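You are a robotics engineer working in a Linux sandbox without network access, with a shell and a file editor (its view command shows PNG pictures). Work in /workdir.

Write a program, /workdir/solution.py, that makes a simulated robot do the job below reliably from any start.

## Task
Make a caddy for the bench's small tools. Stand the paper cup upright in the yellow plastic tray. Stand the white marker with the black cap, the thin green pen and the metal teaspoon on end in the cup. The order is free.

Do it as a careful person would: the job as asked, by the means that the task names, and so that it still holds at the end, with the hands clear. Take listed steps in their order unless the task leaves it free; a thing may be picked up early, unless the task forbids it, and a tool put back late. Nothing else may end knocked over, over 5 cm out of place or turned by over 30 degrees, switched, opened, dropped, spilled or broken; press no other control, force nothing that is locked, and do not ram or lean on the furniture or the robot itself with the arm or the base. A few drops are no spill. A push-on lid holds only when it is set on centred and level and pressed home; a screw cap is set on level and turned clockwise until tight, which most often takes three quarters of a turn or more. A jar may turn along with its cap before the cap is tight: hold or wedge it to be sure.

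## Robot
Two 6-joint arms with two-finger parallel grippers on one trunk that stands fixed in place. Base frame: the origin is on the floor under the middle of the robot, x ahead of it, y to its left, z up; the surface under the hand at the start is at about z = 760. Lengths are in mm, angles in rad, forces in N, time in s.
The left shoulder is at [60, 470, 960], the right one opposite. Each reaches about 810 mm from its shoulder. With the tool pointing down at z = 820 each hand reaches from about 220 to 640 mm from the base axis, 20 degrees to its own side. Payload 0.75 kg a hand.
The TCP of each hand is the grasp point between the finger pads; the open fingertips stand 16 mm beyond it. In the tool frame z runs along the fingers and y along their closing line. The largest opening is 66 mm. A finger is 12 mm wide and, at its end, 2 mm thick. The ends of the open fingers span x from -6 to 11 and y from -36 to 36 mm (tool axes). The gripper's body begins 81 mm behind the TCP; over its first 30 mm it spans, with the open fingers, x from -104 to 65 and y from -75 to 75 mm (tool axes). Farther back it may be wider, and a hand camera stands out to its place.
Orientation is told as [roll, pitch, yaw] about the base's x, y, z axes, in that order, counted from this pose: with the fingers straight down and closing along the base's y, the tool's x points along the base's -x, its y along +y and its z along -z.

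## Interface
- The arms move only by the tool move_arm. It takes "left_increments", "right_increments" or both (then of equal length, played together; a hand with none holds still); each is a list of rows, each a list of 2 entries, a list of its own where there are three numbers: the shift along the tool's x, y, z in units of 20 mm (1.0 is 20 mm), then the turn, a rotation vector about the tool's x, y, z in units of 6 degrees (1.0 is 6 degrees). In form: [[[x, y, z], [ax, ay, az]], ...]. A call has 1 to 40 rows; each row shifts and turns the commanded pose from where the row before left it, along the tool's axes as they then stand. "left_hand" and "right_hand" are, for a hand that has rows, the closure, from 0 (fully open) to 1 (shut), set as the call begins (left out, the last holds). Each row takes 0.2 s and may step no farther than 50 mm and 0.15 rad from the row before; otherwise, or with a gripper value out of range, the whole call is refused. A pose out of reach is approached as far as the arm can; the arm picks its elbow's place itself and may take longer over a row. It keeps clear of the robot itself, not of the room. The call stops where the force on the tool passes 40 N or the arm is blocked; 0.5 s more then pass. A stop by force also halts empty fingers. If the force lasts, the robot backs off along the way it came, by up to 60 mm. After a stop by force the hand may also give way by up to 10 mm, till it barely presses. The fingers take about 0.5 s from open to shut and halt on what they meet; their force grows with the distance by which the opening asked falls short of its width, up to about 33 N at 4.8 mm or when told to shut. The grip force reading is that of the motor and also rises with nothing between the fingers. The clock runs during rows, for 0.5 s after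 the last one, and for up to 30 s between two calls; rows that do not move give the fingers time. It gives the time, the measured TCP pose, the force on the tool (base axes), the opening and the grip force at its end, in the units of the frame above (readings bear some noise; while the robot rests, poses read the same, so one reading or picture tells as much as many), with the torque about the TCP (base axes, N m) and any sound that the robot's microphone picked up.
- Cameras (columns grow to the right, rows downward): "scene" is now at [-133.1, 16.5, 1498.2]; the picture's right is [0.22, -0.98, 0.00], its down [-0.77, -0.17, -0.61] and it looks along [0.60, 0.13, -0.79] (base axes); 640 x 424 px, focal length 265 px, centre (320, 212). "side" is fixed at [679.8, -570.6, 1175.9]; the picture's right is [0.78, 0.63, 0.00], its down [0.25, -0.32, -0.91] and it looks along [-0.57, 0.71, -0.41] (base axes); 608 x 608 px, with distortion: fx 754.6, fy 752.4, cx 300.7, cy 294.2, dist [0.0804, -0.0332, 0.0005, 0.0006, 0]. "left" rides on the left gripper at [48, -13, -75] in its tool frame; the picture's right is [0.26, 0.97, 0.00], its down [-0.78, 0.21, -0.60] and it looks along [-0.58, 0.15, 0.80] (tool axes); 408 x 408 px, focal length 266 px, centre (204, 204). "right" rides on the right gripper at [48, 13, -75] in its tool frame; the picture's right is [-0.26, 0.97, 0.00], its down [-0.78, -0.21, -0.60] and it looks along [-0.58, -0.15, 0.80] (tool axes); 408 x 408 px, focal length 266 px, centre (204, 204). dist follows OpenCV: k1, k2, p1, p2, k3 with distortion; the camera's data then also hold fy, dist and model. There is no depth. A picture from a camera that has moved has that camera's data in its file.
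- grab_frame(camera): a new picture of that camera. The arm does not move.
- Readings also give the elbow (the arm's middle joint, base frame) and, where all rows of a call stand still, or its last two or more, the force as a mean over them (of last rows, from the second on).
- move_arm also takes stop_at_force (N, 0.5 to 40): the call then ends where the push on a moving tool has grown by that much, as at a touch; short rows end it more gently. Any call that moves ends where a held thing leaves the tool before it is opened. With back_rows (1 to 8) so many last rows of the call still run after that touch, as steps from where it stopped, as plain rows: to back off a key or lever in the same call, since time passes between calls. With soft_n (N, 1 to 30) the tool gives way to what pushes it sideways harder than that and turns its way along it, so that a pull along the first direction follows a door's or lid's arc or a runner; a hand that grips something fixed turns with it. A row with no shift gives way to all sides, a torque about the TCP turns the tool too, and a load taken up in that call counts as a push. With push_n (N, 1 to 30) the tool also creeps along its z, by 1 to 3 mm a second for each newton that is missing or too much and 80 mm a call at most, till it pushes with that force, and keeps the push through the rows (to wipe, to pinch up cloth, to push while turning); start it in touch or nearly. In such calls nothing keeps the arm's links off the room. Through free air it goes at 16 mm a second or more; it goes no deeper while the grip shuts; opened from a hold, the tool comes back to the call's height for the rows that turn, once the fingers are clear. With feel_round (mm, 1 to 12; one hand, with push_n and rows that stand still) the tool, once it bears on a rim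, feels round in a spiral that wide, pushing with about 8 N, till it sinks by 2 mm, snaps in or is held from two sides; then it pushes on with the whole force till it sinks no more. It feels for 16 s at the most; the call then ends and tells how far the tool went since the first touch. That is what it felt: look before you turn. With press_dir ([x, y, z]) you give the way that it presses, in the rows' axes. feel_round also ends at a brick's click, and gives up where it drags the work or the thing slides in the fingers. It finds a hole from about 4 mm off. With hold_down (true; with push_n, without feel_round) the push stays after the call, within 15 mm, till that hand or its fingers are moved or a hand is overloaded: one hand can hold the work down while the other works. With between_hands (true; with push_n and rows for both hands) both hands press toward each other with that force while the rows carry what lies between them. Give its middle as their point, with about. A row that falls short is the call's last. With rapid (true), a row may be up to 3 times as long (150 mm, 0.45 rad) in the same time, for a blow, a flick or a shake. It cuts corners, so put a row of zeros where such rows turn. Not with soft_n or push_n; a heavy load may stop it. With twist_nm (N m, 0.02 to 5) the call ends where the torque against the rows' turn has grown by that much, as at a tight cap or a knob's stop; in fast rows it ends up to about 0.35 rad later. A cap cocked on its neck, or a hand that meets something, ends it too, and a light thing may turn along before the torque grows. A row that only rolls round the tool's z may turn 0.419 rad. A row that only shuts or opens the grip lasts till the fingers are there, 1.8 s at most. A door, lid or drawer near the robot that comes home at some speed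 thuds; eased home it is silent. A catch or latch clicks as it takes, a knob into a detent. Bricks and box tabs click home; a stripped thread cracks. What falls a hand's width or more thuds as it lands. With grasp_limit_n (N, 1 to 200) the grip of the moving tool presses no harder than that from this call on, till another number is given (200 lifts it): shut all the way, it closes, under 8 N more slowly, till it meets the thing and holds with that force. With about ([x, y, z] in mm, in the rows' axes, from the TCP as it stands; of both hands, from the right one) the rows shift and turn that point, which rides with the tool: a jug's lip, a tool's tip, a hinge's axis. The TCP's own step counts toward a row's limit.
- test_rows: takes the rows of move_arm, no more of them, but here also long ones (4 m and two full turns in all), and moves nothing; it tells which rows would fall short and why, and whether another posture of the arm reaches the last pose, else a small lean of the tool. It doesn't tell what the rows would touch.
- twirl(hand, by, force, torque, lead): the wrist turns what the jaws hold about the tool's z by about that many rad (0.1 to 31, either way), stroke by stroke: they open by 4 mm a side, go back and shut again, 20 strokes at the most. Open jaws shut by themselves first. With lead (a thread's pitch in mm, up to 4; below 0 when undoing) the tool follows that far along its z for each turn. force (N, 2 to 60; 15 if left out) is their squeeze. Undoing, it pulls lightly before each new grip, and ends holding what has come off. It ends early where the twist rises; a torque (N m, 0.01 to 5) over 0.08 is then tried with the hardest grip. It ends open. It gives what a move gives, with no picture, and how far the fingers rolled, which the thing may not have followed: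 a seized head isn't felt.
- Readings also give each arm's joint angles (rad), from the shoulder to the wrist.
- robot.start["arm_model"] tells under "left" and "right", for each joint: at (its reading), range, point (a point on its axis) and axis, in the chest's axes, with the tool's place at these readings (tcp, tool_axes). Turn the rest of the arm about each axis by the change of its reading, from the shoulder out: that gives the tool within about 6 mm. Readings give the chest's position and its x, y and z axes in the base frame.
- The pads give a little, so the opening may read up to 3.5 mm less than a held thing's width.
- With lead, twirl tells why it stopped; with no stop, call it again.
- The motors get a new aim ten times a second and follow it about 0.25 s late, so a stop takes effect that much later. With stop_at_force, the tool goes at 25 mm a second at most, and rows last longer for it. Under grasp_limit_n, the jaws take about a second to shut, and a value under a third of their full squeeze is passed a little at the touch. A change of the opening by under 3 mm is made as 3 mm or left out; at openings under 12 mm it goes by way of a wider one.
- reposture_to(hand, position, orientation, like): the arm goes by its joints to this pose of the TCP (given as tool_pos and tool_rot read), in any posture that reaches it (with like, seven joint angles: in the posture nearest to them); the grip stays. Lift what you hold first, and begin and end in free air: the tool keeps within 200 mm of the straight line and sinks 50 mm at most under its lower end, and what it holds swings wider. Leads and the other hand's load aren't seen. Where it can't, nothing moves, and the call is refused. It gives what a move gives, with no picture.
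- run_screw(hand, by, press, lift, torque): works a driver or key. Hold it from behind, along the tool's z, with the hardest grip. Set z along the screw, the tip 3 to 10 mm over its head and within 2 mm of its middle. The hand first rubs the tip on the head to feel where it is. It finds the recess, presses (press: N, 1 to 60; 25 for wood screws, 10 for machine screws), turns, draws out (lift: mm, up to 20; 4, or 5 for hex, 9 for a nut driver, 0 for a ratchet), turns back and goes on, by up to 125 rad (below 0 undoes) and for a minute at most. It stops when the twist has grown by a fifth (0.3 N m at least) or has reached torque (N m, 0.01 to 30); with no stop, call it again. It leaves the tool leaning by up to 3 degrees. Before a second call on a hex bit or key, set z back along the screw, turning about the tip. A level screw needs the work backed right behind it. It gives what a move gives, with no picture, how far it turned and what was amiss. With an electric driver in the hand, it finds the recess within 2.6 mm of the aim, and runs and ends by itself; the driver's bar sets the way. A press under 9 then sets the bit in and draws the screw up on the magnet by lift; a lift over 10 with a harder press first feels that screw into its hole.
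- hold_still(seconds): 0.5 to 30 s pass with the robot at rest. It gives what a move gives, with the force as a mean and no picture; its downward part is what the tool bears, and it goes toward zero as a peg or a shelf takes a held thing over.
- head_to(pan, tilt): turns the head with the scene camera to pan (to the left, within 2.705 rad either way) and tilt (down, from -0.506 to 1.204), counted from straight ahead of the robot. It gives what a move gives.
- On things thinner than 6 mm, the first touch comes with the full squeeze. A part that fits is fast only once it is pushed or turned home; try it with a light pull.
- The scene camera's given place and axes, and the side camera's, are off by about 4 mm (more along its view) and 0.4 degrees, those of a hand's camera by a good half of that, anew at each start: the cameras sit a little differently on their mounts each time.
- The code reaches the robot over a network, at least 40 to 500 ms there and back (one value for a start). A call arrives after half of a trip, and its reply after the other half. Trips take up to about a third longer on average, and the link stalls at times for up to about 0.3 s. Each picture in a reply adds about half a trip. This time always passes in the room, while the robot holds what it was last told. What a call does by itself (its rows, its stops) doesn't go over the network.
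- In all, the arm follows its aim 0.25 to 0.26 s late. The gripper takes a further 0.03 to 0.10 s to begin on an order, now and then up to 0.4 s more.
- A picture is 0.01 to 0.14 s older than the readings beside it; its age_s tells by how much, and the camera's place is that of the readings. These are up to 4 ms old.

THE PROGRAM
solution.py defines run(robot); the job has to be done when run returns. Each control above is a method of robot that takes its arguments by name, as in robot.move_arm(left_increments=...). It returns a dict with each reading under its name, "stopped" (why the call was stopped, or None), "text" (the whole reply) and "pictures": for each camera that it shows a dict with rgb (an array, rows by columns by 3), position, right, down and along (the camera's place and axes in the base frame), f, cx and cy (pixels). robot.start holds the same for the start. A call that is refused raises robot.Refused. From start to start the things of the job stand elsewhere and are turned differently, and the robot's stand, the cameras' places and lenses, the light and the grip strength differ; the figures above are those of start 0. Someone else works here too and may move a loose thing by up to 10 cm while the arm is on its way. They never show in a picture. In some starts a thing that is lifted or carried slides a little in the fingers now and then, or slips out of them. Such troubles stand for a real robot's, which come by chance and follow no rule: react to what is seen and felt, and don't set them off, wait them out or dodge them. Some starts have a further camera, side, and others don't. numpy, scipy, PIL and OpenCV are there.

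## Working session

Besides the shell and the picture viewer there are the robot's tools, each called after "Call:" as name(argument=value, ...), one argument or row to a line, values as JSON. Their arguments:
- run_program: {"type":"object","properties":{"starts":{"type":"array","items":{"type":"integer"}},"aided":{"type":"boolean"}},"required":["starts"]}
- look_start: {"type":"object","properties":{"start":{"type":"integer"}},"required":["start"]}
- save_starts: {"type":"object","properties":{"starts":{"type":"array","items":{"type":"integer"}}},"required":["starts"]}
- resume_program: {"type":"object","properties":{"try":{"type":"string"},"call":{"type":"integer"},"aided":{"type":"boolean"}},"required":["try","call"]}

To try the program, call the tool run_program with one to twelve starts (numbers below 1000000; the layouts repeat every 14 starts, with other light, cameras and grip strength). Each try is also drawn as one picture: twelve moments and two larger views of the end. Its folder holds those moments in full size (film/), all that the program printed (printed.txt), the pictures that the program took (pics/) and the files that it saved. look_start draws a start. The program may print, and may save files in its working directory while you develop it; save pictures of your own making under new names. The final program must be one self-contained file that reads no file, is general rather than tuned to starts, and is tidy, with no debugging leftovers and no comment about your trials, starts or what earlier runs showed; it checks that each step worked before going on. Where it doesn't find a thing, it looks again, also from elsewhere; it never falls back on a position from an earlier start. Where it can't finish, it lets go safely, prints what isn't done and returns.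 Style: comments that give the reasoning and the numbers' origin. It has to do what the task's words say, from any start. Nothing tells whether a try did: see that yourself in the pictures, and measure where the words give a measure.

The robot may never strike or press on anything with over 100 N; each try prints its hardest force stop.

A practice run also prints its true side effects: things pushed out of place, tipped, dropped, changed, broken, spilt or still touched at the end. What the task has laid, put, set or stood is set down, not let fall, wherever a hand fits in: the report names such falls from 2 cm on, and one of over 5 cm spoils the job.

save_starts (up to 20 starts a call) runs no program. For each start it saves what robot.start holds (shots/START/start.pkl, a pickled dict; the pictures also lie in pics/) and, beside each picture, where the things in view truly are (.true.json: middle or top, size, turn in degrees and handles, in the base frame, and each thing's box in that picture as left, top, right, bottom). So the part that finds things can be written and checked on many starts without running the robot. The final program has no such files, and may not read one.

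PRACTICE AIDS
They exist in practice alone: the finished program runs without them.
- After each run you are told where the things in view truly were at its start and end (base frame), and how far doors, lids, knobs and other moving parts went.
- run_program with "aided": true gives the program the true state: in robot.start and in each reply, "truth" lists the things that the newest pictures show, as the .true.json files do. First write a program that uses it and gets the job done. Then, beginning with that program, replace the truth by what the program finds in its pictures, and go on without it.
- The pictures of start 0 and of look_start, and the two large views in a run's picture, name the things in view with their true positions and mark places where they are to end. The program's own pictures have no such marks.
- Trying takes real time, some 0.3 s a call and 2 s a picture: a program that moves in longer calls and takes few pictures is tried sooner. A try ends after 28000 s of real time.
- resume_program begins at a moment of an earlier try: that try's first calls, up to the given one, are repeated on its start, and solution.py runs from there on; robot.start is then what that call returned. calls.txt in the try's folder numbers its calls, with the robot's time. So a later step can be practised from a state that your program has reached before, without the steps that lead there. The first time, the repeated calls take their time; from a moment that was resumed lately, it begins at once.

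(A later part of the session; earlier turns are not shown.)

```bash
cd /workdir; cat src/10_base.py src/20_arm.py
```

```text
"""Make a caddy: stand the paper cup in the yellow tray, and the spoon, marker and pen in the cup.

1. The head finds the things roughly. Each hand camera then sees them from unlike postures,
   which tells how far its arm truly is from where it is read.
2. The cup is wider than the fingers open, so it is pinched by its wall and set in the tray.
3. Each rod (the spoon, the marker, the pen) is taken near one end, turned upright, lowered
   past the others to the cup's floor, and let go there.

A thing is looked at again just before it is taken, the grip is checked on the way, and three
pictures of the cup confirm each step. A step that fails is backed out of and begun again.

Lengths are in mm and angles in rad. A pose is a place (pos) and a matrix whose columns are the
axes (rot), in the base frame unless said otherwise. Most functions take whole arrays of poses.
"""

import contextlib
import copy
import functools
import itertools

import cv2
import numpy as np
from scipy import ndimage
from scipy.spatial import ConvexHull
from scipy.spatial.transform import Rotation

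UP = np.array([0.0, 0.0, 1.0])
DOWNWARD = np.diag([-1.0, 1.0, -1.0])  # the tool's axes at zero roll, pitch and yaw
FULL_OPENING = 66.0
BOTH = np.array([-1, 1])


class Trouble(Exception):
    """A step did not work; the text says what was seen or felt."""


class NotFound(Trouble):
    """A thing was searched for everywhere."""


def turn(axis, angle):
    """Rotation matrices about the x (0), y (1) or z (2) axis; angle may be an array."""
    angle = np.asarray(angle, float)
    i, j = (axis + 1) % 3, (axis + 2) % 3
    m = np.zeros(angle.shape + (3, 3))
    m[..., axis, axis] = 1
    m[..., i, i] = m[..., j, j] = np.cos(angle)
    m[..., j, i] = np.sin(angle)
    m[..., i, j] = -np.sin(angle)
    return m


def spin(vector):
    """The rotation matrix of a rotation vector."""
    return Rotation.from_rotvec(vector).as_matrix()


def spin_vector(matrix):
    return Rotation.from_matrix(matrix).as_rotvec()


def norm(v):
    return np.linalg.norm(v, axis=-1)


def unit(v):
    return v / np.maximum(norm(v), 1e-9)[..., None]


def heading(angle):
    """Level unit vectors at these angles from the base's x axis."""
    return np.stack([np.cos(angle), np.sin(angle), np.zeros_like(angle, float)], -1)


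def bearing(v):
    return np.arctan2(v[..., 1], v[..., 0])


def apply(rot, v):
    return np.einsum("...ij,...j->...i", rot, v)


def inverse(rot):
    return np.swapaxes(rot, -1, -2)


def at_height(point, z):
    return np.array([point[0], point[1], z], float)


def ramp(value, zero, one):
    """0 at zero, 1 at one, and no more or less beyond them."""
    return np.clip((value - zero) / (one - zero), 0, 1)


def axes_of(first, second):
    """Rotation matrices with these first two columns."""
    first, second = np.broadcast_arrays(first, second)
    return np.stack([first, second, np.cross(first, second)], -1)


def grid(*axes):
    """Every combination of the values, as one flat array per axis."""
    return [a.ravel() for a in np.meshgrid(*axes, indexing="ij")]


# ---------------------------------------------------------------------------- the arms

# The straighter the elbow, the larger the force on the tool that the joints' friction alone
# reads as: up to 29 N at the first of these angles, and past the second the 40 N that stop it.
BENT_ELBOW, STRAIGHT_ELBOW = 1.1, 0.8


class Arm:
    """One arm: its kinematics, its calibration and its motion.

    Joint vectors are waist, shoulder, elbow, forearm roll, wrist pitch and wrist roll, with
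    the right arm's signs. They are true angles: the motors' readings plus the offsets that
    calibrate() finds.
    """

    def __init__(self, robot, side):
        self.robot, self.side = robot, side
        model = robot.start["arm_model"][side]
        point = np.array(model["point"])
        self.outward = 1.0 if side == "left" else -1.0
        self.signs = np.array([-self.outward, 1, 1, -self.outward, 1, -self.outward])
        self.shoulder = np.array(robot.start["chest position"]) + point[1]
        upper = point[3] - point[1]
        self.upper_arm, self.forearm = norm(upper), norm(point[5] - point[3])
        self.hand = norm(np.array(model["tcp"]) - point[5])
        # The elbow sits ahead of the upper arm's own axis by this angle.
        ahead = np.cross(UP, upper) @ model["axis"][1]
        self.crook = np.arctan2(ahead, upper[2]) - model["at"][1]
        self.limits = np.sort(np.delete(model["range"], 2, 0) * self.signs[:, None], 1)
        self.offsets = np.zeros(6)
        self.reading = robot.start
        self.aim = self.read_joints()  # where the motors were last told to go
        self.sense = np.ones(6)  # the way each joint last turned
        self.trim = np.zeros((2, 6))  # learnt lag, for turning down and for turning up
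        pos, rot = self.forward(self.aim)
        place, axes = picture_pose(robot.start["pictures"][side])
        self.given_mount = rot.T @ (place - pos), rot.T @ axes
        self.mount = self.given_mount

    # -- kinematics

    def joint_places(self, q):
        """The elbow and the wrist."""
        def link(angle, length):
            return length * (heading(q[..., 0]) * np.sin(angle)[..., None]
                             + UP * np.cos(angle)[..., None])
        elbow = self.shoulder + link(q[..., 1] + self.crook, self.upper_arm)
        return elbow, elbow + link(q[..., 1] + q[..., 2], self.forearm)

    def forward(self, q):
        rot = (turn(2, q[..., 0]) @ turn(1, q[..., 1] + q[..., 2]) @ turn(2, q[..., 3])
               @ turn(1, q[..., 4]) @ turn(2, q[..., 5]))
        return self.joint_places(q)[1] + self.hand * rot[..., 2], rot

    def solve(self, pos, rot):
        """Joints for tool poses, elbow up and wrist bent forward; NaN where out of reach."""
        wrist = pos - self.hand * rot[..., 2] - self.shoulder
        a, b = self.upper_arm, self.forearm
        cos = (norm(wrist) ** 2 - a * a - b * b) / (2 * a * b)
        bend = np.arccos(np.where(abs(cos) < 1, cos, np.nan))
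        lean = (np.arctan2(norm(wrist[..., :2]), wrist[..., 2])
                - np.arctan2(b * np.sin(bend), a + b * cos))
        m = inverse(turn(2, bearing(wrist)) @ turn(1, lean + bend)) @ rot
        return np.stack([bearing(wrist), lean - self.crook, bend + self.crook,
                         np.arctan2(m[..., 1, 2], m[..., 0, 2]),
                         np.arccos(np.clip(m[..., 2, 2], -1, 1)),
                         np.arctan2(m[..., 2, 1], -m[..., 2, 0])], -1)

    def leeway(self, q):
        """How far (rad) postures are from a joint's end, a straight elbow or a straight wrist.

        Near the last two, small moves of the tool need large ones of the joints. The forearm
        is kept from rolling past 110 degrees, so that the wrist never has to flip.
        """
        room = np.minimum(q - self.limits[:, 0], self.limits[:, 1] - q).min(-1)
        room = np.minimum.reduce([room, q[..., 2] - self.crook - 0.12, q[..., 4] - 0.2,
                                  1.92 - abs(q[..., 3]), 2.7 - q[..., 2]])
        return np.nan_to_num(room, nan=-1.0)

    # -- readings

    def read_joints(self):
        rot = Rotation.from_euler("xyz", self.reading[self.side + "_tool_rot"]).as_matrix()
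        q = self.solve(np.array(self.reading[self.side + "_tool_pos"]), rot @ DOWNWARD)
        coarse = np.delete(self.reading[self.side + "_joint angles"], 2) * self.signs
        return q if np.all(abs(q - coarse) < 0.02) else coarse

    @property
    def joints(self):
        return self.read_joints() + self.offsets

    @property
    def pose(self):
        return self.forward(self.joints)

    @property
    def opening(self):
        return self.reading[self.side + "_opening"]

    @property
    def upward_force(self):
        return self.reading[self.side + "_contact_force"][2]

    def camera_pose(self, q, mount=None):
        pos, rot = self.forward(q)
        place, axes = mount or self.mount
        return pos + apply(rot, place), rot @ axes

    # -- motion

    def lag(self, q, sense):
        """Where the joints come to rest, less their aim (rad), when turning this way.

        Friction holds each joint back, and the shoulder and the elbow also sag, the more the
        farther the arm leans out. The figures are measured ones; trim follows the rest.
        """
        lean = np.sin(q[1] + self.crook)
        turning_up = np.array([-3, 8 * lean, -4, -4, -5, -4]) / 1000 + self.trim[1]
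        turning_down = np.array([3, 29 + 24 * lean, 18, 4, 5, 5]) / 1000 + self.trim[0]
        return np.where(sense > 0, turning_up, turning_down)

    def order(self, control, **options):
        """Call one of the robot's controls. After a stop, it aims at where it is."""
        try:
            self.reading = control(**options)
        except self.robot.Refused as refusal:
            raise Trouble(f"the {self.side} arm refuses: {refusal}") from refusal
        if self.reading["stopped"]:
            self.aim = self.read_joints()
            raise Trouble(self.reading["stopped"].split(";")[0])

    def play(self, aims, **options):
        """Send motor aims as rows: at most 40 a call, each under 50 mm and 0.15 rad."""
        steps = []
        for aim in aims:
            start = steps[-1] if steps else self.aim
            (p0, r0), (p1, r1) = self.forward(start), self.forward(aim)
            n = int(max(norm(p1 - p0) / 44, norm(spin_vector(r0.T @ r1)) / 0.13)) + 1
            steps += list(np.linspace(start, aim, n + 1)[1:])
        for first in range(0, len(steps), 40):
            pos, rot = self.forward(np.array([self.aim] + steps[first:first + 40]))
            shifts = apply(inverse(rot[:-1]), np.diff(pos, axis=0)) / 20
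            turns = spin_vector(inverse(rot[:-1]) @ rot[1:]) / np.radians(6)
            options[self.side + "_increments"] = np.stack([shifts, turns], 1).tolist()
            self.order(self.robot.move_arm, **options)
            self.aim = steps[first:first + 40][-1]
            # A row that falls short ends the call with no stop. The lag is under 0.08 rad.
            astray = abs(self.read_joints() - self.aim).max() > 0.15
            if astray or "out of reach" in self.reading["text"]:
                self.resync()
                raise Trouble(f"the {self.side} arm has not followed its path")

    def follow(self, path, learn=True):
        """Go through these postures, a row for each, aiming off by the lag."""
        aims, anchor = [], self.joints
        moved = np.zeros(6, bool)
        for q in path:
            # A joint that is within 2 mrad (about one count of its encoder) is left alone.
            turning = abs(q - anchor) > 0.002
            self.sense = np.where(turning, np.sign(q - anchor), self.sense)
            anchor = np.where(turning, q, anchor)
            moved |= turning
            aims.append(np.where(moved, q - self.offsets - self.lag(q, self.sense), self.aim))
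        self.play(aims + aims[-1:])
        if learn:
            missed = np.clip(self.joints - path[-1], -0.01, 0.01) * moved
            self.trim[(self.sense > 0).astype(int), np.arange(6)] += 0.7 * missed
            self.trim = np.clip(self.trim, -0.02, 0.02)

    def follow_route(self, route):
        """Follow what route() gives; again after a stop that the arm's own friction explains."""
        for retries in reversed(range(6)):
            path = route()
            try:
                return self.follow(path)
            except Trouble as trouble:
                if not retries or "force" not in str(trouble) or self.joints[2] > BENT_ELBOW:
                    raise

    def way_to_park(self):
        """From wherever the arm stands over an unknown bench: first in, then round.

        A stretched arm is raised whole, and then lowered as its elbow bends. Turning the same
        way, the two joints' frictions cancel in the force reading.
        """
        stops = [self.joints]
        if stops[0][2] < STRAIGHT_ELBOW:
            stops += [stops[0] + [0, -0.35, -0.02, 0, 0, 0], stops[0] + [0, -0.32, 0.45, 0, 0, 0]]
        stops += [self.posture(stops[0][0], 330, self.shoulder[2] + 80, self.pose[1]), self.parked]
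        return np.vstack([self.sweep(*leg) for leg in zip(stops, stops[1:])])

    def settle(self, q, point=(0.0, 0.0, 0.0), within=1.5):
        """Correct until a point that rides with the tool is within so many mm of its goal."""
        pos, rot = self.forward(q)
        for _ in range(4):
            now, now_rot = self.pose
            if max(norm(now - pos), norm(now - pos + (now_rot - rot) @ point)) < within:
                return
            self.follow([q])

    def line(self, pos, rot, step=12.0, start=None):
        """Postures along the straight line to a pose, step mm (or step/200 rad) apart."""
        p0, r0 = start or self.pose
        swing = spin_vector(r0.T @ rot)
        n = int(max(norm(pos - p0), 200 * norm(swing)) / step) + 1
        share = np.linspace(0, 1, n + 1)[1:, None]
        return self.solve(p0 + share * (pos - p0), r0 @ spin(share * swing))

    def slide(self, pos, rot=None, step=12.0, learn=True):
        """Move the tool along a straight line."""
        path = self.line(pos, self.pose[1] if rot is None else rot, step)
        if self.leeway(path).min() < -0.1:
            raise Trouble(f"the {self.side} arm cannot reach {np.round(pos)}")
        self.follow(path, learn)

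    def nudge(self, shift):
        """A small move that goes on from the last one, with no new allowance for the lag."""
        pos, rot = self.pose
        self.play([self.aim + np.nan_to_num(self.solve(pos + shift, rot) - self.joints)] * 2)

    def sweep(self, start, goal, step=35.0):
        """Postures along the straight line in joint space, about step mm of travel apart."""
        pos, rot = self.forward(np.linspace(start, goal, 9))
        swing = norm(spin_vector(inverse(rot[:-1]) @ rot[1:])).sum()
        n = int(max(norm(np.diff(pos, axis=0)).sum(), 300 * swing) / step) + 1
        return np.linspace(start, goal, n + 1)[1:]

    def resync(self):
        """Make the robot's commanded pose equal to aim; rows only tell changes of it."""
        self.aim = self.read_joints() - (self.lag(self.joints, 1) + self.lag(self.joints, -1)) / 2
        pos, rot = self.forward(self.aim)
        self.order(self.robot.reposture_to, hand=self.side, position=pos.tolist(),
                   orientation=Rotation.from_matrix(rot @ DOWNWARD).as_euler("xyz").tolist(),
                   like=np.insert(self.aim * self.signs, 2, 0).tolist())

    def grip(self, opening, force=None):
        """Set the fingers (mm), with rows that stand still to give them time."""
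        options = {self.side + "_hand": float(np.clip(1 - opening / FULL_OPENING, 0, 1))}
        if force:
            options["grasp_limit_n"] = force
        self.play([self.aim] * (7 if force else 3), **options)

    def posture(self, swing, radius, z, rot):
        """The posture with the TCP at a bearing and a distance from the shoulder."""
        return self.solve(at_height(self.shoulder + radius * heading(swing), z), rot)

    @property
    def parked(self):
        """Drawn in and turned 60 degrees outward: clear of the bench and the head's view."""
        swing = self.outward * np.radians(60)
        return self.posture(swing, 250, self.shoulder[2] + 70, turn(2, swing / 2) @ DOWNWARD)


def picture_pose(picture):
    axes = np.array([picture["right"], picture["down"], picture["along"]], float).T
    return np.array(picture["position"], float), Rotation.from_matrix(axes).as_matrix()
```

```bash
cd /workdir; cat src/30_view.py; cat dev/t_syn.py; cat dev/mk.sh; cat dev/harness.py
```

```text
# ---------------------------------------------------------------------------- the robot's shape

# A finger's cross-sections in tool axes, fitted to its outline in the hand cameras: z, least
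# and most x, and how far its inner and outer face lie beyond half the opening.
FINGER = np.array([[16, -2, 8, 0, 3], [-50, -25, 22, 6, 30], [-72, -22, 20, 6, 30]], float)
FINGERTIP = np.array([3.0, 0.0, 16.0])  # midway between the fingers' ends
# The robot's own table: its front edge, half width and top (the shoulders are 127 mm higher).
STAND_FRONT, STAND_HALF_WIDTH, STAND_TOP = 175.0, 600.0, 833.0
BASE_RADIUS = 95.0  # the robot lets no part of a hand come within 85 mm of its arm's first axis


def finger_points(opening, side, step):
    """Points about step mm apart along a finger's four long edges, in tool axes."""
    z = np.linspace(FINGER[0, 0], FINGER[-1, 0], int(88 / step) + 1)
    least, most, inner, outer = (np.interp(-z, -FINGER[:, 0], edge) for edge in FINGER.T[1:])
    return np.vstack([np.c_[x, side * (opening / 2 + y), z]
                      for x in (least, most) for y in (inner, outer)])


def body_balls(arm):
    """Balls (x, y, z, radius) in tool axes that hold the gripper behind its fingers."""
    rail = [(x, y, -86, 17) for x in (-9, 11) for y in np.linspace(-62, 62, 7)]
    housing = [(-82, 0, -113, 30), (-48, 0, -118, 20), (-10, 0, -118, 36)]
    wrist = [(0, 0, z, 36) for z in (-150, -175, -200)]
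    camera = [(x, arm.mount[0][1], -81, r) for x, r in ((34, 8), (55, 13))]
    return np.array(rail + housing + wrist + camera, float)


def arm_balls(arm, q):
    """Middles and radii of balls that hold the arm but for its fingers, in the base frame."""
    pos, rot = arm.forward(q)
    elbow, wrist = (p[..., None, :] for p in arm.joint_places(q))
    body = body_balls(arm)
    share = np.linspace(0, 1, 8)[:, None]
    middles = [pos[..., None, :] + body[:, :3] @ inverse(rot), elbow + share * (wrist - elbow),
               arm.shoulder + share * (elbow - arm.shoulder)]
    return np.concatenate(middles, -2), np.r_[body[:, 3], np.full(16, 42.0)]


# ---------------------------------------------------------------------------- pictures

YELLOW, GREEN, BROWN, BLACK, METAL, COLOUR, EDGE, GREY = range(8)


class View:
    """A picture, with its camera's pose, as maps of how yellow, green, ... each pixel is."""

    def __init__(self, picture, arms, owner=None):
        self.rgb = np.asarray(picture["rgb"], np.float32) + 1
        self.tones = cv2.GaussianBlur(np.log(self.rgb + 15), (0, 0), 0.6)
        self.focal = picture["f"]
        self.middle = np.array([picture["cx"], picture["cy"]]) - 0.5
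        self.place, self.axes = picture_pose(picture)
        self.owner = owner
        if owner:
            # The camera's given pose is the freshest reading of the arm's motors.
            rot = self.axes @ owner.given_mount[1].T
            self.motors = owner.solve(self.place - rot @ owner.given_mount[0], rot)
            self.update_pose()
        self.free = self.robot_mask(arms) == 0
        # The maps lie side by side, NaN where the robot is in the way and in a column between.
        maps = np.where(self.free, self.feature_maps(), np.nan)
        maps = np.pad(maps, ((0, 0), (0, 0), (1, 1)), constant_values=np.nan)
        self.maps = np.hstack(list(maps)).astype(np.float32)

    def update_pose(self):
        self.place, self.axes = self.owner.camera_pose(self.motors + self.owner.offsets)

    def project(self, points):
        """Pixels and depths of points."""
        local = (points - self.place) @ self.axes
        depth = local[..., 2]
        return local[..., :2] * self.focal / np.maximum(depth, 1)[..., None] + self.middle, depth

    def read(self, points, feature):
        """A feature (one for all, or one for each) at the points; NaN where they are unseen."""
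        pixels, depth = self.project(points)
        width = self.rgb.shape[1]
        column = np.where(depth > 20, np.clip(pixels[..., 0], -1, width), -1)
        flat = np.stack([column + 1 + feature * (width + 2), np.clip(pixels[..., 1], -2, 999)], -1)
        table = np.resize(flat.astype(np.float32), (depth.size // 1024 + 1, 1024, 2))
        values = cv2.remap(self.maps, table, None, cv2.INTER_LINEAR, borderValue=np.nan)
        return values.ravel()[:depth.size].reshape(depth.shape)

    def without(self, middles, radii):
        """The same view, less a thing that is made of these balls and what lies behind it."""
        around = heading(np.arange(12) * np.pi / 6)
        mask = self.outline((middles[:, None] + radii[:, None, None] * around).reshape(-1, 3))
        view = copy.copy(self)
        view.maps = np.where(np.tile(np.pad(mask, ((0, 0), (1, 1))), GREY + 1), np.nan, self.maps)
        return view

    def outline(self, points):
        """A mask of the convex hull of those of the points that are before the camera."""
        mask = np.zeros(self.rgb.shape[:2], np.uint8)
        pixels, depth = self.project(points)
        if (depth > 8).sum() > 2:
            cv2.fillConvexPoly(mask, cv2.convexHull(pixels[depth > 8].round().astype(np.int32)), 1)
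        return mask

    def robot_mask(self, arms):
        x, y, z = grid(np.linspace(-300, STAND_FRONT, 12),
                       np.linspace(-1, 1, 25) * STAND_HALF_WIDTH, [STAND_TOP - 50, STAND_TOP])
        mask = self.outline(np.c_[x, y, z])
        for arm in arms:
            own = arm is self.owner
            q = self.motors + arm.offsets if own else arm.joints
            pos, rot = arm.forward(q)
            for side in (-1, 1):
                mask |= self.outline(pos + finger_points(arm.opening, side, 3) @ rot.T)
            if not own:
                middles, radii = arm_balls(arm, q)
                for pixel, depth, radius in zip(*self.project(middles), radii):
                    if depth > radius:
                        cv2.circle(mask, tuple(int(v) for v in pixel),
                                   int(radius * self.focal / depth), 1, -1)
        if not self.owner:
            return cv2.dilate(mask, np.ones((3, 3)))
        # A hand camera sits up to 4 mm off its given place, which is 12 pixels at the fingers.
        # In that margin they are told from the bench by their blackness.
        grown = cv2.dilate(mask, cv2.getStructuringElement(cv2.MORPH_ELLIPSE, (25, 25)))
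        if self.owner.opening < FULL_OPENING - 6:  # then their sliders are in the picture, too
            grown[len(grown) * 2 // 5:] = 1
        if grown.mean() > 0.95:
            raise Trouble(f"the {self.owner.side} hand's camera sees nothing but the robot")
        value = cv2.GaussianBlur(self.rgb, (0, 0), 1).max(2)
        black = (value < 0.4 * np.percentile(value[grown == 0], 80)).astype(np.uint8)
        black = cv2.morphologyEx(black, cv2.MORPH_OPEN, np.ones((3, 3)))
        return cv2.dilate(black & grown | cv2.erode(mask, np.ones((5, 5))), np.ones((5, 5)))

    def feature_maps(self):
        """Colours are taken against the bench's white, which cancels the light and the cast.

        Each ramp runs between what the thing and what its look-alikes show in the pictures.
        """
        rgb = cv2.GaussianBlur(self.rgb, (0, 0), 0.7)
        least = rgb.min(2)
        rgb = rgb / np.median(rgb[self.free & (least >= np.percentile(least[self.free], 75))], 0)
        scale = rgb.max(2) + 0.08  # the addition keeps the grain of dark pixels colourless
        r, g, b = np.moveaxis(rgb, 2, 0) / scale
        plain = ramp(np.ptp(rgb, axis=2) / scale, 0.3, 0.15)
        grey = rgb.mean(2)
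        around = np.clip(np.where(self.free, grey, 0.85) * 150, 1, 255).astype(np.uint8)
        shade = grey / np.maximum(cv2.medianBlur(around, 91) / 150, 0.5)
        # Bare metal mirrors the room: it is much darker or brighter than what is round it.
        metal = cv2.morphologyEx(ramp(abs(np.log(shade)), 0.1, 0.4) * plain, cv2.MORPH_CLOSE,
                                 np.ones((3, 3)))
        slope = np.hypot(*np.gradient(grey)) / (grey + 0.2)
        return np.array([
            ramp(np.minimum(r, g) - b, 0.2, 0.4) * ramp(abs(r - g - 0.05), 0.28, 0.18),
            ramp(g - np.maximum(r, b), 0.04, 0.2),
            ramp(r - g, 0.06, 0.14) * ramp(abs(g - b - 0.2), 0.2, 0.1),
            ramp(shade, 0.65, 0.35) * plain,
            metal,
            1 - plain,
            np.tanh(np.maximum(slope - 1.5 * np.median(slope[self.free]), 0) / 0.03),
            grey])


def level_grid(middle, half, step, z):
    """A square grid of points on a level plane; rows run along x, columns along y."""
    offsets = np.arange(-half, half + step / 2, step)
    x, y = np.meshgrid(middle[0] + offsets, middle[1] + offsets, indexing="ij")
    return np.dstack([x, y, np.full_like(x, z)])


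def pooled(views, places, feature, unseen):
    """A feature's mean over the views at places(view), or unseen where none of them sees.

    Near views count most.
    """
    total = weight = 0
    for view in views:
        points = places(view)
        values = view.read(points, feature)
        share = np.isfinite(values) * (100 / norm(points - view.place)) ** 4
        total, weight = total + share * np.nan_to_num(values), weight + share
    return np.where(weight > 0, total / (weight + 1e-12), unseen)
"""synthetic layouts: plans, vantages and routes"""
from t_mc import *
def one(seed):
    n=seed%14; A,w=layout(n); V=finger_window(A[0])[0]; rng=np.random.default_rng(seed)
    st=pickle.load(open(f'/workdir/shots/{n}/start.pkl','rb')); T={}
    for f in glob.glob(f'/workdir/shots/{n}/pics/*.true.json')+glob.glob(f'/workdir/shots/{n+14}/pics/*.true.json'):
        for t in json.load(open(f))['things']:
            if t['name']=='paper cup' and 'centre' in t: w.things[CUP]=Thing(CUP,np.array(t['centre']),UP)
    base=dict(w.things)
    while True:
        th={k:Thing(k,t.middle+rng.normal(size=3)*[25,30,0],UP if k is CUP else heading(rng.uniform(0,7))) for k,t in base.items()}; w.things=th; ok=True
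        for k,t in th.items():
            if k is TRAY: ok&=landmarks(t)[:,0].min()>215; continue
            m,r=t.balls(); loc=(m-th[TRAY].middle)@turn(2,bearing(th[TRAY].way))
            ok&=w.gap(m,r,(k,))>20 and (m[:,0]-r).min()>215 and not (abs(loc[:,:2])<TRAY_HALF+10).all(1).any()
        if ok: break
    w.mark_out([a.shoulder for a in A]+[t.middle for t in th.values()]); out=[]
    for a in A: a.reading=dict(a.reading,**{a.side+'_opening':66})
    def at(arm,q): arm.read_joints=lambda:q
    def look(arm,pts,**k):
        q,c=vantages(w,arm,pts,k.get('d',(190,230,280)),k.get('t',(0,10,20,32)),k.get('skip',())); q=free_vantage(w,arm,q,c+travel(q,arm.joints))
        if q is None: raise Trouble('no vantage')
        w.route(arm,q); at(arm,q)
    for kind in (CUP,*RODS):
        for a in A: at(a,a.parked)
        try:
            if kind is CUP: P=[p for a in A for p in cup_plans(w,a)]
            else:
                slots=cup_slots(w,kind); P=[]
                for a in A:
                    for p in sorted(rod_grasps(w,a,th[kind],[V]),key=lambda p:p.cost)[:8]:
                        p.cost+=rod_setting(w,a,p.q,th[kind].seen_from(*a.forward(p.q)),slots)[0]; P.append(p)
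            p=min(P,key=lambda p:p.cost,default=None)
            if p is None or not np.isfinite(p.cost): raise Trouble('no plan')
            a=p.arm; look(a,landmarks(th[TRAY])); look(a,landmarks(th[kind]),skip=(kind,),t=(22,32) if kind is CUP else (0,10,20,32))
            pos,rot=a.forward(p.q); h=a.solve(pos-p.way_in,rot); w.route(a,h); at(a,h)
            if kind is not CUP:
                load=th[kind].seen_from(pos,rot); c,ab,ins=rod_setting(w,a,h,load,slots); w.route(a,ab,load)
            if p.cost>35: out.append(f'{kind.name} cost {p.cost:.0f}')
        except Trouble as e: out.append(f'{kind.name} {e} {th[kind].middle[:2].round()} yaw {np.degrees(bearing(th[kind].way)):.0f} tray {th[TRAY].middle[:2].round()}')
        if kind is CUP: th[CUP]=Thing(CUP,at_height(th[TRAY].middle,820),UP)
        else: del th[kind]
    return seed,n,out
if __name__=='__main__':
    with mp.Pool(2) as p:
        for r in p.imap(one,range(int(sys.argv[1]),int(sys.argv[2]))):
            if r[2]: print(*r,flush=True)
#!/bin/sh
# mk.sh [final | SCENARIO]: build solution.py, with the recording harness unless "final"
cd /workdir; cat src/*.py > solution.py
if [ "$1" != final ]; then
  if [ -n "$1" ]; then sed -e "/#SCEN#/r dev/scen_$1.py" dev/harness.py >> solution.py; else cat dev/harness.py >> solution.py; fi
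fi
python -m py_compile solution.py && python -m pyflakes solution.py 2>/dev/null; wc -l solution.py; awk 'length>100{print FILENAME":"FNR": "length}' src/*.py


# ======================================================================== dev harness
import pickle, time, traceback
EV = []
def _things(t):
    t = t['things'] if isinstance(t, dict) else t or []
    return {x['name']: x for x in t if 'centre' in x and x['name'] in ('paper cup', 'marker pen', 'pen', 'teaspoon', 'tray for opened packs')}
class Rec:
    Refused = None
    def __init__(s, r): s.r, s.start, s.Refused, s.n = r, r.start, r.Refused, 0
    def __getattr__(s, name):
        def call(**k):
            out = getattr(s.r, name)(**k); s.n += 1
            EV.append(dict(type=name, n=s.n, args={a: (len(b) if a.endswith('increments') else b) for a, b in k.items()},
                           r={a: b for a, b in out.items() if a not in ('pictures', 'truth', 'text')}, text=out.get('text') if out.get('stopped') or 'sound' in (out.get('text') or '') else None, rows=k.get('left_increments') or k.get('right_increments'),
                           truth=_things(out.get('truth')), pic=next(iter((out.get('pictures') or {}).values()), None)))
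            return out
        return call
def _state(job):
    return dict(things={k.name: (t.middle.copy(), np.array(t.way), float(t.score)) for k, t in job.things.items()},
                cal={a.side: (a.offsets.copy(), a.mount) for a in job.arms}, done=[k.name for k in job.done], head=job.head_seat, load=job.load and (job.load.kind.name, job.load.middle.copy(), job.load.way.copy()))
def _wrap(name, f):
    def g(self, *a, **k):
        tag = name + ' ' + ' '.join(getattr(x, 'name', None) or getattr(x, 'side', '') for x in a if hasattr(x, 'name') or hasattr(x, 'side'))
        EV.append(dict(type='in', tag=tag, state=_state(self)))
        try: out = f(self, *a, **k)
        except Trouble as e:
            EV.append(dict(type='trouble', tag=tag, msg=str(e), state=_state(self))); raise
        EV.append(dict(type='out', tag=tag, state=_state(self), ret=dict(out.__dict__, arm=out.arm.side) if isinstance(out, Plan) else (out.middle.copy(), out.way.copy(), out.score) if isinstance(out, Thing) else out if isinstance(out, (bool, np.bool_, float, int)) or name == 'get_bearings' else None))
        return out
    return g
NEG = False
if NEG:
    def inspect_again(self, kind):
        befores = self.cup_views[::-1]; views = []
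        self.park()
        for before in befores:
            arm = before.owner; self.go(arm, before.motors + arm.offsets); arm.settle(self.clear, within=2.5); views.append(self.view(arm))
        self.judge_cup(views)
    Job.inspect_again = inspect_again
    _stand = Job.stand_rod
    def stand_rod(self, kind):
        self.inspect_again(kind); return _stand(self, kind)
    Job.stand_rod = stand_rod
#SCEN#
for _n, _f in list(vars(Job).items()):
    if callable(_f) and _n not in ('__init__', 'view', 'go', 'best_fit', 'look', 'look_from', 'park', 'dropped', 'lose', 'note', 'find', 'cup_in_tray'): setattr(Job, _n, _wrap(_n, _f))
_play = Arm.play
def _p(self, aims, **k):
    EV.append(dict(type='play', side=self.side, start=self.aim.copy(), aims=np.array(aims)))
    return _play(self, aims, **k)
Arm.play = _p
_run = run
def run(robot):
    t0 = time.process_time()
    try: _run(Rec(robot))
    except Exception: print(traceback.format_exc()[-(60 if 'Trouble' in traceback.format_exc()[-200:] else 700):])
    finally:
        pickle.dump(dict(start=robot.start, ev=EV), open('log.pkl', 'wb')); print('cpu', round(time.process_time() - t0))
```

```bash
cd /workdir; cat src/50_things.py src/55_calib.py
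```

```text
# ---------------------------------------------------------------------------- the things

DOUBT = 0.3  # what a feature counts where no view shows it
BENCH = 760.0  # the bench's height as the task gives it; touch and sight correct it


class Kind:
    """What a thing looks like, as parts that are each a list of probes.

    A probe is (along, across, front, feature, sign): a point by the thing's middle where the
    feature should be there (+1) or not (-1). All but the tray are round, and turn
    their front to the camera.
    """

    def __init__(self, name, stations, radii, height, least, parts, veto=np.zeros((0, 5))):
        self.name, self.stations, self.radii = name, stations, radii  # its radius along it
        self.length = stations[-1] - stations[0]
        self.height = height  # of its middle over the bench, at rest
        self.least = least  # the score that tells it from its look-alikes
        table = np.vstack(parts + [veto])
        self.points, self.features, signs = table[:, :3], table[:, 3].astype(int), table[:, 4]
        member = np.repeat(np.eye(len(parts) + 1), [len(part) for part in parts + [veto]], 0)
        weights = sum(sign * alike / np.maximum(alike.sum(0), 1) for sign in (1, -1)
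                      for alike in [member * (signs == sign)[:, None]])
        self.weights = weights[:, :-1] + weights[:, -1:]  # the veto counts against every part

    def probe_points(self, view, middles, ways):
        front = UP if self is TRAY else view.place - middles
        across = unit(np.cross(front, ways))
        axes = np.stack([ways, across, np.cross(ways, across)], -2)
        return middles[..., None, :] + self.points @ axes

    def weights_for(self, views):
        """The hands look down into the cup: they miss its sleeve, but see its rim large."""
        return self.weights[:, :1] if self is CUP and views[0].owner else self.weights

    def readings(self, views, middles, ways, unseen):
        places = functools.partial(self.probe_points, middles=middles, ways=ways)
        return pooled(views, places, self.features, unseen)

    def score(self, views, middles, ways):
        """How well the whole thing fits at each pose: 0 for bare bench, 1 at the very best."""
        return fair_mean(self.readings(views, middles, ways, DOUBT) @ self.weights_for(views), -1)

    def part_score(self, views, middles, ways):
        """The same for a thing that is partly hidden: only what can be seen of it counts."""
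        values = self.readings(views, middles, ways, np.nan)
        weights = self.weights_for(views).mean(1)
        seen = np.isfinite(values)
        shown = seen @ np.maximum(weights, 0)
        # Probes against count as much as those for, also where most of them are hidden.
        against = np.nan_to_num(values) @ np.minimum(weights, 0)
        against *= shown * np.minimum(weights, 0).sum() / (seen @ np.minimum(weights, 0) - 1e-6)
        return (np.nan_to_num(values) @ np.maximum(weights, 0) + against) / (0.7 * shown + 0.3)


def fair_mean(parts, axis):
    """A mean in which the worst part counts most, so that all parts have to be there."""
    return 0.6 * parts.mean(axis) + 0.4 * parts.min(axis)


def probes(along, across, front, feature, sign):
    return np.stack(np.broadcast_arrays(along, across, front, feature, sign), -1).reshape(-1, 5)


def stripe(stations, half_widths, feature):
    """Probes 2 mm within and 2.5 mm without the outline of a part of a rod."""
    first, last = stations[0], stations[-1]
    along = np.linspace(first + 2, last - 2, int((last - first) / 9) + 2)[:, None]
    half = np.interp(along, stations, half_widths)
    return np.vstack([
        probes(along, (half - 2) * np.array([-1, 0, 1]), 0, feature, 1),
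        probes(along, (half + 2.5) * BOTH, 0, feature, -1),
        probes(np.array([[first - 2.5], [last + 2.5]]), 2 * BOTH, 0, feature, -1)])


def contour(stations, half_widths):
    """Probes for an edge along the outline of a part of a rod, and for none 6 mm outside it."""
    along = np.linspace(stations[0], stations[-1], int(np.ptp(stations) / 7))[:, None]
    half = np.interp(along, stations, half_widths)
    return np.vstack([probes(along, half * BOTH, 0, EDGE, 1),
                      probes(along, (half + 6) * BOTH, 0, EDGE, -1)])


def ring(along, radius, feature, sign, degrees=np.arange(0, 360, 10)):
    angles = np.radians(degrees)
    return probes(along, radius * np.sin(angles), radius * np.cos(angles), feature, sign)


def frame(beyond, front, feature, sign):
    """Probes along the tray's four sides, so far beyond its rim."""
    share, (length, width) = np.linspace(-0.85, 0.85, 6)[:, None], TRAY_HALF + beyond
    return np.vstack([probes(share * length, BOTH * width, front, feature, sign),
                      probes(BOTH * length, share * width, front, feature, sign)])


# All sizes are measured on the things. A rod's way points to its cap, point or bowl, the
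# cup's to its mouth, the tray's along its length.
TRAY_HALF, TRAY_HEIGHT, TRAY_FLOOR = np.array([75.0, 55.0]), 35.0, 4.0
CUP_FOOT, CUP_RIM, CUP_HEIGHT, CUP_FLOOR = 29.0, 44.0, 112.0, 5.0
CUP_TAPER = (CUP_RIM - CUP_FOOT) / CUP_HEIGHT


def cup_radius(along):
    """The cup's radius at a distance from its middle toward its mouth."""
    return (CUP_FOOT + CUP_RIM) / 2 + CUP_TAPER * along


def sleeve(alongs, sign):
    return np.vstack([ring(along, cup_radius(along), BROWN, sign, np.arange(-45, 46, 15))
                      for along in alongs])


# The tray: yellow up to its outline, at its rim and its foot, and an edge along the rim.
TRAY = Kind("yellow tray", [-75, 75], [55, 55], TRAY_HEIGHT / 2, 0.35, [
    np.vstack([frame(-2.5, 17, YELLOW, 1), frame(2.5, 17, YELLOW, -1),
               frame(-5.5, -16, YELLOW, 1), frame(-0.5, -16, YELLOW, -1)]),
    np.vstack([frame(-1, 17, EDGE, 1), frame(5, 17, EDGE, -1), frame(-8, 17, EDGE, -1)])])
# The cup: a thin round rim, and a brown sleeve with a dark band that no dish has.
CUP = Kind("paper cup", [-56, 56], [CUP_FOOT, CUP_RIM], CUP_HEIGHT / 2, 0.4, [
    np.vstack([ring(55, CUP_RIM, EDGE, 1), ring(55, CUP_RIM + 7, EDGE, -1),
               ring(55, CUP_RIM - 8, EDGE, -1)]),
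    np.vstack([sleeve([-20, 20], 1), sleeve([-45, 0, 45], -1)])])
# The marker: a black cap and tail, and between them a body that is as white as the bench.
MARKER = Kind("marker", [-67.5, 67.5], [9, 9], 9, 0.38, [
    stripe([17, 67], [9, 9], BLACK), stripe([-68, -60], [8.5, 8.5], BLACK),
    contour([-58, 15], [8.5, 8.5])],
    probes(np.linspace(-55, 12, 6)[:, None, None], 4 * BOTH[:, None], 0, [COLOUR, BLACK], -1))
PEN = Kind("pen", [-71, -62, 53, 71], [3, 5, 5, 1], 5, 0.45, [
    stripe([-62, 20], [4.5, 4.5], GREEN), stripe([20, 53], [4.5, 4.5], BLACK)])
HANDLE, BOWL = ([-70, -55, 22], [4, 4.5, 3]), ([24, 32, 45, 60, 70], [4, 11.5, 14.5, 11, 3])
SPOON = Kind("teaspoon", HANDLE[0] + BOWL[0], HANDLE[1] + BOWL[1], 7, 0.42, [
    stripe(*HANDLE, METAL), stripe(*BOWL, METAL), contour(*HANDLE), contour(*BOWL)],
    probes(np.linspace(-60, 60, 7)[:, None], 4 * BOTH, 0, COLOUR, -1))
PAINT = {MARKER: [((17, 67), BLACK)], PEN: [((-62, 20), GREEN), ((20, 53), BLACK)], SPOON: []}
RODS = (SPOON, MARKER, PEN)  # the widest goes first, while the cup has most room


class Thing:
    """A thing of some kind, at a pose."""

    def __init__(self, kind, middle, way, score=0.0):
        self.kind, self.middle, self.way, self.score = kind, middle, way, score

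    def at(self, along):
        return self.middle + np.multiply.outer(along, self.way)

    def radius(self, along):
        return np.interp(along, self.kind.stations, self.kind.radii)

    def moved(self, pos, rot):
        return Thing(self.kind, pos + rot @ self.middle, rot @ self.way, self.score)

    def seen_from(self, pos, rot):
        """Its pose in the axes of a tool."""
        return self.moved(-rot.T @ pos, rot.T)

    def balls(self):
        along = np.linspace(self.kind.stations[0] + 4, self.kind.stations[-1] - 4, 14)
        return self.at(along), self.radius(along)

    def marks(self):
        """Four points on it that tell its place in a picture."""
        if self.kind is CUP:
            return self.at(CUP_HEIGHT / 2) + CUP_RIM * heading(np.arange(4) * np.pi / 2)
        if self.kind is TRAY:
            corners = np.stack(grid(BOTH * TRAY_HALF[0], BOTH * TRAY_HALF[1], [0]), 1)
            return self.middle + 0.8 * corners @ turn(2, bearing(self.way)).T
        return self.at(np.array([-55, -20, 20, 55]))

    def along_and_off(self, points):
        along = (points - self.middle) @ self.way
        return along, norm(points - self.at(along))

    def distance(self, points):
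        """From its surface; the cup and the tray count as their walls alone."""
        if self.kind is TRAY:
            local = (points - self.middle) @ turn(2, bearing(self.way))
            wall = abs((abs(local[..., :2]) - TRAY_HALF).max(-1) + 2)
            return np.hypot(wall, np.maximum(local[..., 2] - TRAY_HEIGHT / 2, 0)) - 2
        along, off = self.along_and_off(points)
        radius = self.radius(along)
        beyond = abs(along) - self.kind.length / 2
        if self.kind is CUP:
            return np.hypot(off - radius, np.maximum(beyond, 0)) - 1
        return np.hypot(off, np.maximum(beyond + radius, 0)) - radius

    def shows(self, points, eye):
        """Which of the points in or over this cup can be seen from the eye."""
        along, eye_along = (points - self.middle) @ self.way, (eye - self.middle) @ self.way
        share = (CUP_HEIGHT / 2 - along) / np.maximum(eye_along - along, 1)
        crossing = points + share[..., None] * (eye - points)
        return (share < 0) | (self.along_and_off(crossing)[1] < CUP_RIM - 3)


def foot_of(load):
    """A held rod's far end, and the way to it."""
    way = load.way * np.sign(load.way @ (load.middle - FINGERTIP))
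    return load.middle + way * load.kind.length / 2, way


# ---------------------------------------------------------------------------- finding things

JITTER = np.vstack([np.zeros(6), np.random.default_rng(0).normal(size=(119, 6))])


def climb(score, start, spread, rounds=9):
    """The best parameters near a start, by ever closer trials; score takes them in rows."""
    best = np.array(start, float)
    for k in range(rounds):
        trials = best + np.roll(JITTER, k, 1)[:, :len(best)] * np.array(spread) * 0.72 ** k
        values = score(trials)
        best = trials[values.argmax()]
    return best, values.max()


def scan(kind, views, middle, half, count):
    """The likeliest places and bearings of a thing that rests on the bench in a square.

    Its probes are slid over the views as laid flat at the probes' height.
    """
    step, pad = 2.5, 40  # the padding, in cells, holds the longest thing's probes
    points, weights = kind.points, kind.weights
    angles = np.radians(np.arange(0, 180 if kind is TRAY else 360, 4))
    if kind is CUP:  # it stands on end, and only its rim is level
        points, weights, angles = np.roll(points, -1, 1), weights[:, :1], [0]
    plane = level_grid(middle, half + pad * step, step, BENCH + kind.height)

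    @functools.cache
    def laid_flat(feature, height):
        return pooled(views, lambda view: plane + height * UP, feature, DOUBT).astype(np.float32)

    size = len(plane) - 2 * pad
    scores = []
    for angle in angles:
        shifts = np.round(points[:, :2] @ turn(2, angle)[:2, :2].T / step).astype(int) + pad
        parts = np.zeros((weights.shape[1], size, size), np.float32)
        for probe, part in np.argwhere(weights):
            i, j = shifts[probe]
            values = laid_flat(kind.features[probe], points[probe, 2])[i:i + size, j:j + size]
            cv2.scaleAdd(values, weights[probe, part], parts[part], parts[part])
        scores.append(fair_mean(parts, 0))
    best, bearings = np.max(scores, 0), np.take(angles, np.argmax(scores, 0))
    peaks = np.argwhere(best == ndimage.maximum_filter(best, 11))
    peaks = peaks[np.argsort(-best[tuple(peaks.T)])[:count]]
    return [(*plane[i + pad, j + pad, :2], bearings[i, j]) for i, j in peaks]


def find_resting(kind, views, middle, half, count=4):
    """Candidates for a thing that rests on the bench in a square, best first."""
    def pose(x):
        middles = np.concatenate([x[..., :2], np.full_like(x[..., :1], BENCH + kind.height)], -1)
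        return middles, middles * 0 + UP if kind is CUP else heading(x[..., 2])

    found = []
    for seed in scan(kind, views, middle, half, count):
        best, score = climb(lambda x: kind.score(views, *pose(x)), seed, [3, 3, 0.05])
        found.append(Thing(kind, *pose(best), score))
    return sorted(found, key=lambda thing: -thing.score)


def refit(thing, views, spread=4.0):
    """The thing where the views show it near its known place; they may show only a part."""
    def pose(x):
        return thing.middle + x * [1, 1, 0], apply(turn(2, x[..., 2]), thing.way)

    best, score = climb(lambda x: thing.kind.part_score(views, *pose(x)), np.zeros(3),
                        [spread, spread, spread / 100])
    return Thing(thing.kind, *pose(best), score)


def find_propped(flat, views):
    """A thing that was taken to lie flat, fitted again with any height and slope.

    The first view fixes the plane in which it lies; the others tell where in that plane.
    """
    slide, rise, slope = grid(np.arange(-30, 31, 5), np.arange(0, 61, 5),
                              np.radians(np.arange(-40, 41, 5)))
    rays = views[0].place - flat.at(slide)
    seeds = np.c_[flat.at(slide) + rays * (rise / rays[:, 2])[:, None],
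                  flat.way * np.cos(slope)[:, None] + unit(rays) * np.sin(slope)[:, None]]

    def score(x):
        lowest = x[:, 2] - abs(unit(x[:, 3:])[:, 2]) * flat.kind.length / 2
        return flat.kind.score(views, x[:, :3], unit(x[:, 3:])) - ramp(lowest, BENCH, BENCH - 30)

    best, value = climb(score, seeds[score(seeds).argmax()], [2, 2, 3, 0.03, 0.03, 0.05], 12)
    return Thing(flat.kind, best[:3], unit(best[3:]), value)


def change_map(view, before, point):
    """How much each pixel differs from an earlier view of that camera: 0 to 1.

    A hand comes back to within some mm only. The views are matched at the point's height, and
    what is nearer or farther is allowed to have shifted by a pixel.
    """
    corners = level_grid(point, 50, 100, point[2]).reshape(-1, 3)
    warp = cv2.getPerspectiveTransform(*(np.float32(v.project(corners)[0]) for v in (before, view)))
    old, free = (cv2.warpPerspective(image, warp, view.free.shape[::-1])
                 for image in (before.tones, np.float32(before.free)))
    free = (ndimage.minimum_filter(free, 3) > 0.99) & view.free
    new = view.tones - np.median((view.tones - old)[free], 0)  # the exposure may have changed
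    box = np.ones((3, 3) if view.owner else (1, 1))
    change = np.maximum(new - cv2.dilate(old, box), cv2.erode(old, box) - new).max(2)
    return np.where(free, np.tanh(np.maximum(change, 0) / 0.15), np.nan)


def standing_out(view, change, axes, half, aside=0.0):
    """How much more has changed at points on rods' axes than beside them; NaN where unseen."""
    across = unit(np.cross(axes[:, -1:] - axes[:, :1], view.place - axes))
    offsets = np.array([-0.4 * half, 0.4 * half, -half - 5, half + 5])[:, None] + aside
    pixels = np.moveaxis(view.project(axes + offsets[..., None] * across)[0], -1, 0)
    values = ndimage.map_coordinates(change, pixels[::-1], order=1, cval=np.nan)
    # The rod's shadow may lie on one of its sides, so the quieter side counts most.
    return values[:2].mean(0) - 0.7 * np.fmin(*values[2:]) - 0.3 * np.fmax(*values[2:])


def find_held(load, pos, rot, view, befores):
    """A held rod's pose (tool axes), from where the head's view differs from earlier ones.

    Between flat fingers it can swing about their closing line. It cannot slide far, as it is
    held near its end.
    """
    change = np.fmin.reduce([change_map(view, before, pos) for before in befores])
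    foot, way = foot_of(load)
    reach = (foot - FINGERTIP) @ way
    pivot = foot - reach * way
    along = np.linspace(25, reach - 3, 14)
    half = load.radius(load.along_and_off(pivot + along[:, None] * way)[0])

    def score(x):
        """x: the swing, and how far the head sees the hand beside where it is read."""
        ways = apply(turn(1, x[:, :1]), way)
        axes = pos + (pivot + along[:, None] * ways) @ rot.T
        seen = np.nan_to_num(standing_out(view, change, axes, half, x[:, 1:]), nan=0.1)
        # It takes clear evidence to say that a rod has swung far, and none swings into the hand.
        return (np.average(seen, 1, half) - 0.1 * ramp(abs(x[:, 0]), 0, 0.4)
                - (ways[:, 0, 2] < -0.1) - (x[:, 1] / 20) ** 2)

    seeds = np.stack(grid(np.radians(np.arange(-75, 76, 1.5)), [-4, -2, 0, 2, 4]), 1)
    (swing, _), value = climb(score, seeds[score(seeds).argmax()], [0.02, 1.5])
    swung = load.moved(pivot - turn(1, swing) @ pivot, turn(1, swing))
    return Thing(load.kind, swung.middle, swung.way, value)


def find_in_cup(rod, cup, views, befores):
    """A rod that was let go over the cup, as it stands out in what is new in the views."""
    changes = [change_map(*pair, cup.at(30)) for pair in zip(views, befores)]
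    kind, upward = rod.kind, np.copysign(1, rod.way[2])
    along = np.linspace(25, kind.length - 4, 18)
    station = (along - kind.length / 2) * upward
    half, paint = rod.radius(station), np.full(len(along), GREY)
    for (first, last), feature in PAINT[kind]:
        paint[(first < station) & (station < last)] = feature

    def pose(x):
        """From the x and y of its foot and of where it passes the rim."""
        level = np.pad(x.reshape(-1, 2, 2), ((0, 0), (0, 0), (0, 1)))
        feet = cup.at(CUP_FLOOR - CUP_HEIGHT / 2) + level[:, 0]
        return feet, unit(cup.at(CUP_HEIGHT / 2) + level[:, 1] - feet)

    def score(x, outline=0.4):
        feet, ups = pose(x)
        axes = feet[:, None] + along[:, None] * ups[:, None]
        total = length = 0
        for view, change in zip(views, changes):
            across = np.cross(ups[:, None], unit(view.place - axes))
            # A rod that it has pushed is new too, but lacks its paint; its shadow lacks an outline.
            new = standing_out(view, change, axes, half)
            new = np.where(paint == GREY, new, new / 2 + view.read(axes, paint) - 0.5)
            edges = view.read(axes + np.multiply.outer(BOTH, unit(across) * half[:, None]), EDGE)
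            seen = (1 - outline) * new + outline * (edges.min(0) + edges.mean(0) - 1)
            # Each view counts by the length that the rod has in it.
            share = np.isfinite(seen) * cup.shows(axes, view.place) * norm(across)
            total, length = total + (share * np.nan_to_num(seen)).sum(1), length + share.sum(1)
        in_wall = np.maximum(norm(x.reshape(-1, 2, 2)) + kind.radii[1] - [CUP_FOOT, CUP_RIM] - 2, 0)
        return total / (length + 3) - 0.03 * in_wall.sum(1)

    feet, tops = np.arange(-21, 22, 7.0), np.arange(-42, 43, 3.0)
    seeds = np.stack(grid(feet, feet, tops, tops), -1)
    seeds = seeds[(norm(seeds[:, :2]) < 25) & (norm(seeds[:, 2:]) < 43)]
    best, _ = max((climb(score, seed, [4, 4, 1.5, 1.5]) for seed in
                   seeds[np.argsort(-score(seeds))[:40:4]]), key=lambda fit: fit[1])
    (foot,), (up,) = pose(best)
    # Outlines tell less about whether it is there than about where: the cup has its own.
    return Thing(kind, foot + up * kind.length / 2, up * upward, score(best[None], 0.2)[0])


# ---------------------------------------------------------------------------- calibration
# The hands lie some degrees from where they are read, as if each joint's zero were off. The
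# arms' offsets, the cameras' seats and the things' places are fitted together, so that each
# thing appears in each picture where it should.

# How far off each may be. An arm: its joints (rad), its camera's place (mm) and turn (rad).
ARM_SPREAD = np.r_[np.radians([1, 0.7, 0.7, 3, 2, 3]), [2.5] * 3, [np.radians(0.25)] * 3]
HEAD_SPREAD = np.r_[[5.0] * 3, [np.radians(0.4)] * 3]
THING_SPREAD = np.array([30, 30, 0.2])


def sightings(views, things, search):
    """For each thing in each view: the view, the thing's number and its marks' pixels."""
    found = []
    for view, (number, thing) in itertools.product(views, enumerate(things)):
        if np.isfinite(view.read(thing.marks(), GREY)).mean() < 0.7:
            continue
        if search and view.owner:
            seen = find_resting(thing.kind, [view], thing.middle, 50, 1)[0]
            if thing.kind is TRAY:
                seen.way = seen.way * np.sign(seen.way @ thing.way)
        else:
            seen = refit(thing, [view], 2.5)
        if seen.score > 0.7 * thing.kind.least and seen.way @ thing.way > 0.95:
            found.append((view, number, view.project(seen.marks())[0]))
    return found


def calibrate(arms, head, views, things):
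    """Fit the arms, the head's view and the things; gives the arms for which that has worked."""
    spread = np.r_[np.tile(ARM_SPREAD, 2), HEAD_SPREAD, np.tile(THING_SPREAD, len(things))]
    given_head = head.place, head.axes
    given_things = [(thing.middle, thing.way) for thing in things]

    def misses(x):
        """Adopt these values, in units of their spread; gives each sighting's miss in pixels."""
        *of_arms, of_head, of_things = np.split(x * spread, [12, 24, 30])
        for arm, part in zip(arms, of_arms):
            place, axes = arm.given_mount
            arm.offsets, arm.mount = part[:6], (place + part[6:9], spin(part[9:]) @ axes)
        head.place, head.axes = given_head[0] + of_head[:3], spin(of_head[3:]) @ given_head[1]
        for view in views:
            view.update_pose()
        for thing, (middle, way), part in zip(things, given_things, of_things.reshape(-1, 3)):
            thing.middle, thing.way = middle + part * [1, 1, 0], turn(2, part[2]) @ way
        marks = [thing.marks() for thing in things]
        return np.array([(view.project(marks[number])[0] - pixels).ravel()
                         for view, number, pixels in seen])

    x = np.zeros(len(spread))
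    # Each round measures anew from the better poses. In its Gauss-Newton steps, wrong
    # sightings lose their say as the tolerance (pixels) narrows.
    for search, tolerances in ((True, [20, 10, 5, 3]), (True, [5, 3, 2]), (False, [2, 1.5, 1]),
                               (False, [1, 1])):
        seen = sightings([head] + views, things, search)
        for tolerance in tolerances if seen else []:
            miss = misses(x)
            slope = np.array([(misses(x + 1e-3 * e) - miss).ravel() for e in np.eye(len(x))]) / 1e-3
            weight = np.repeat(0.5 / (tolerance ** 2 + (miss ** 2).mean(1)), miss.shape[1])
            x -= np.linalg.solve(slope * weight @ slope.T + np.eye(len(x)),
                                 slope * weight @ miss.ravel() + x)
        miss = misses(x)
    good = [view.owner for (view, _, _), row in zip(seen, miss) if abs(row).mean() < 1.2]
    # A sighting fixes three of an arm's twelve unknowns, so five that agree can be trusted.
    return [arm for arm in arms if good.count(arm) >= 5]
```

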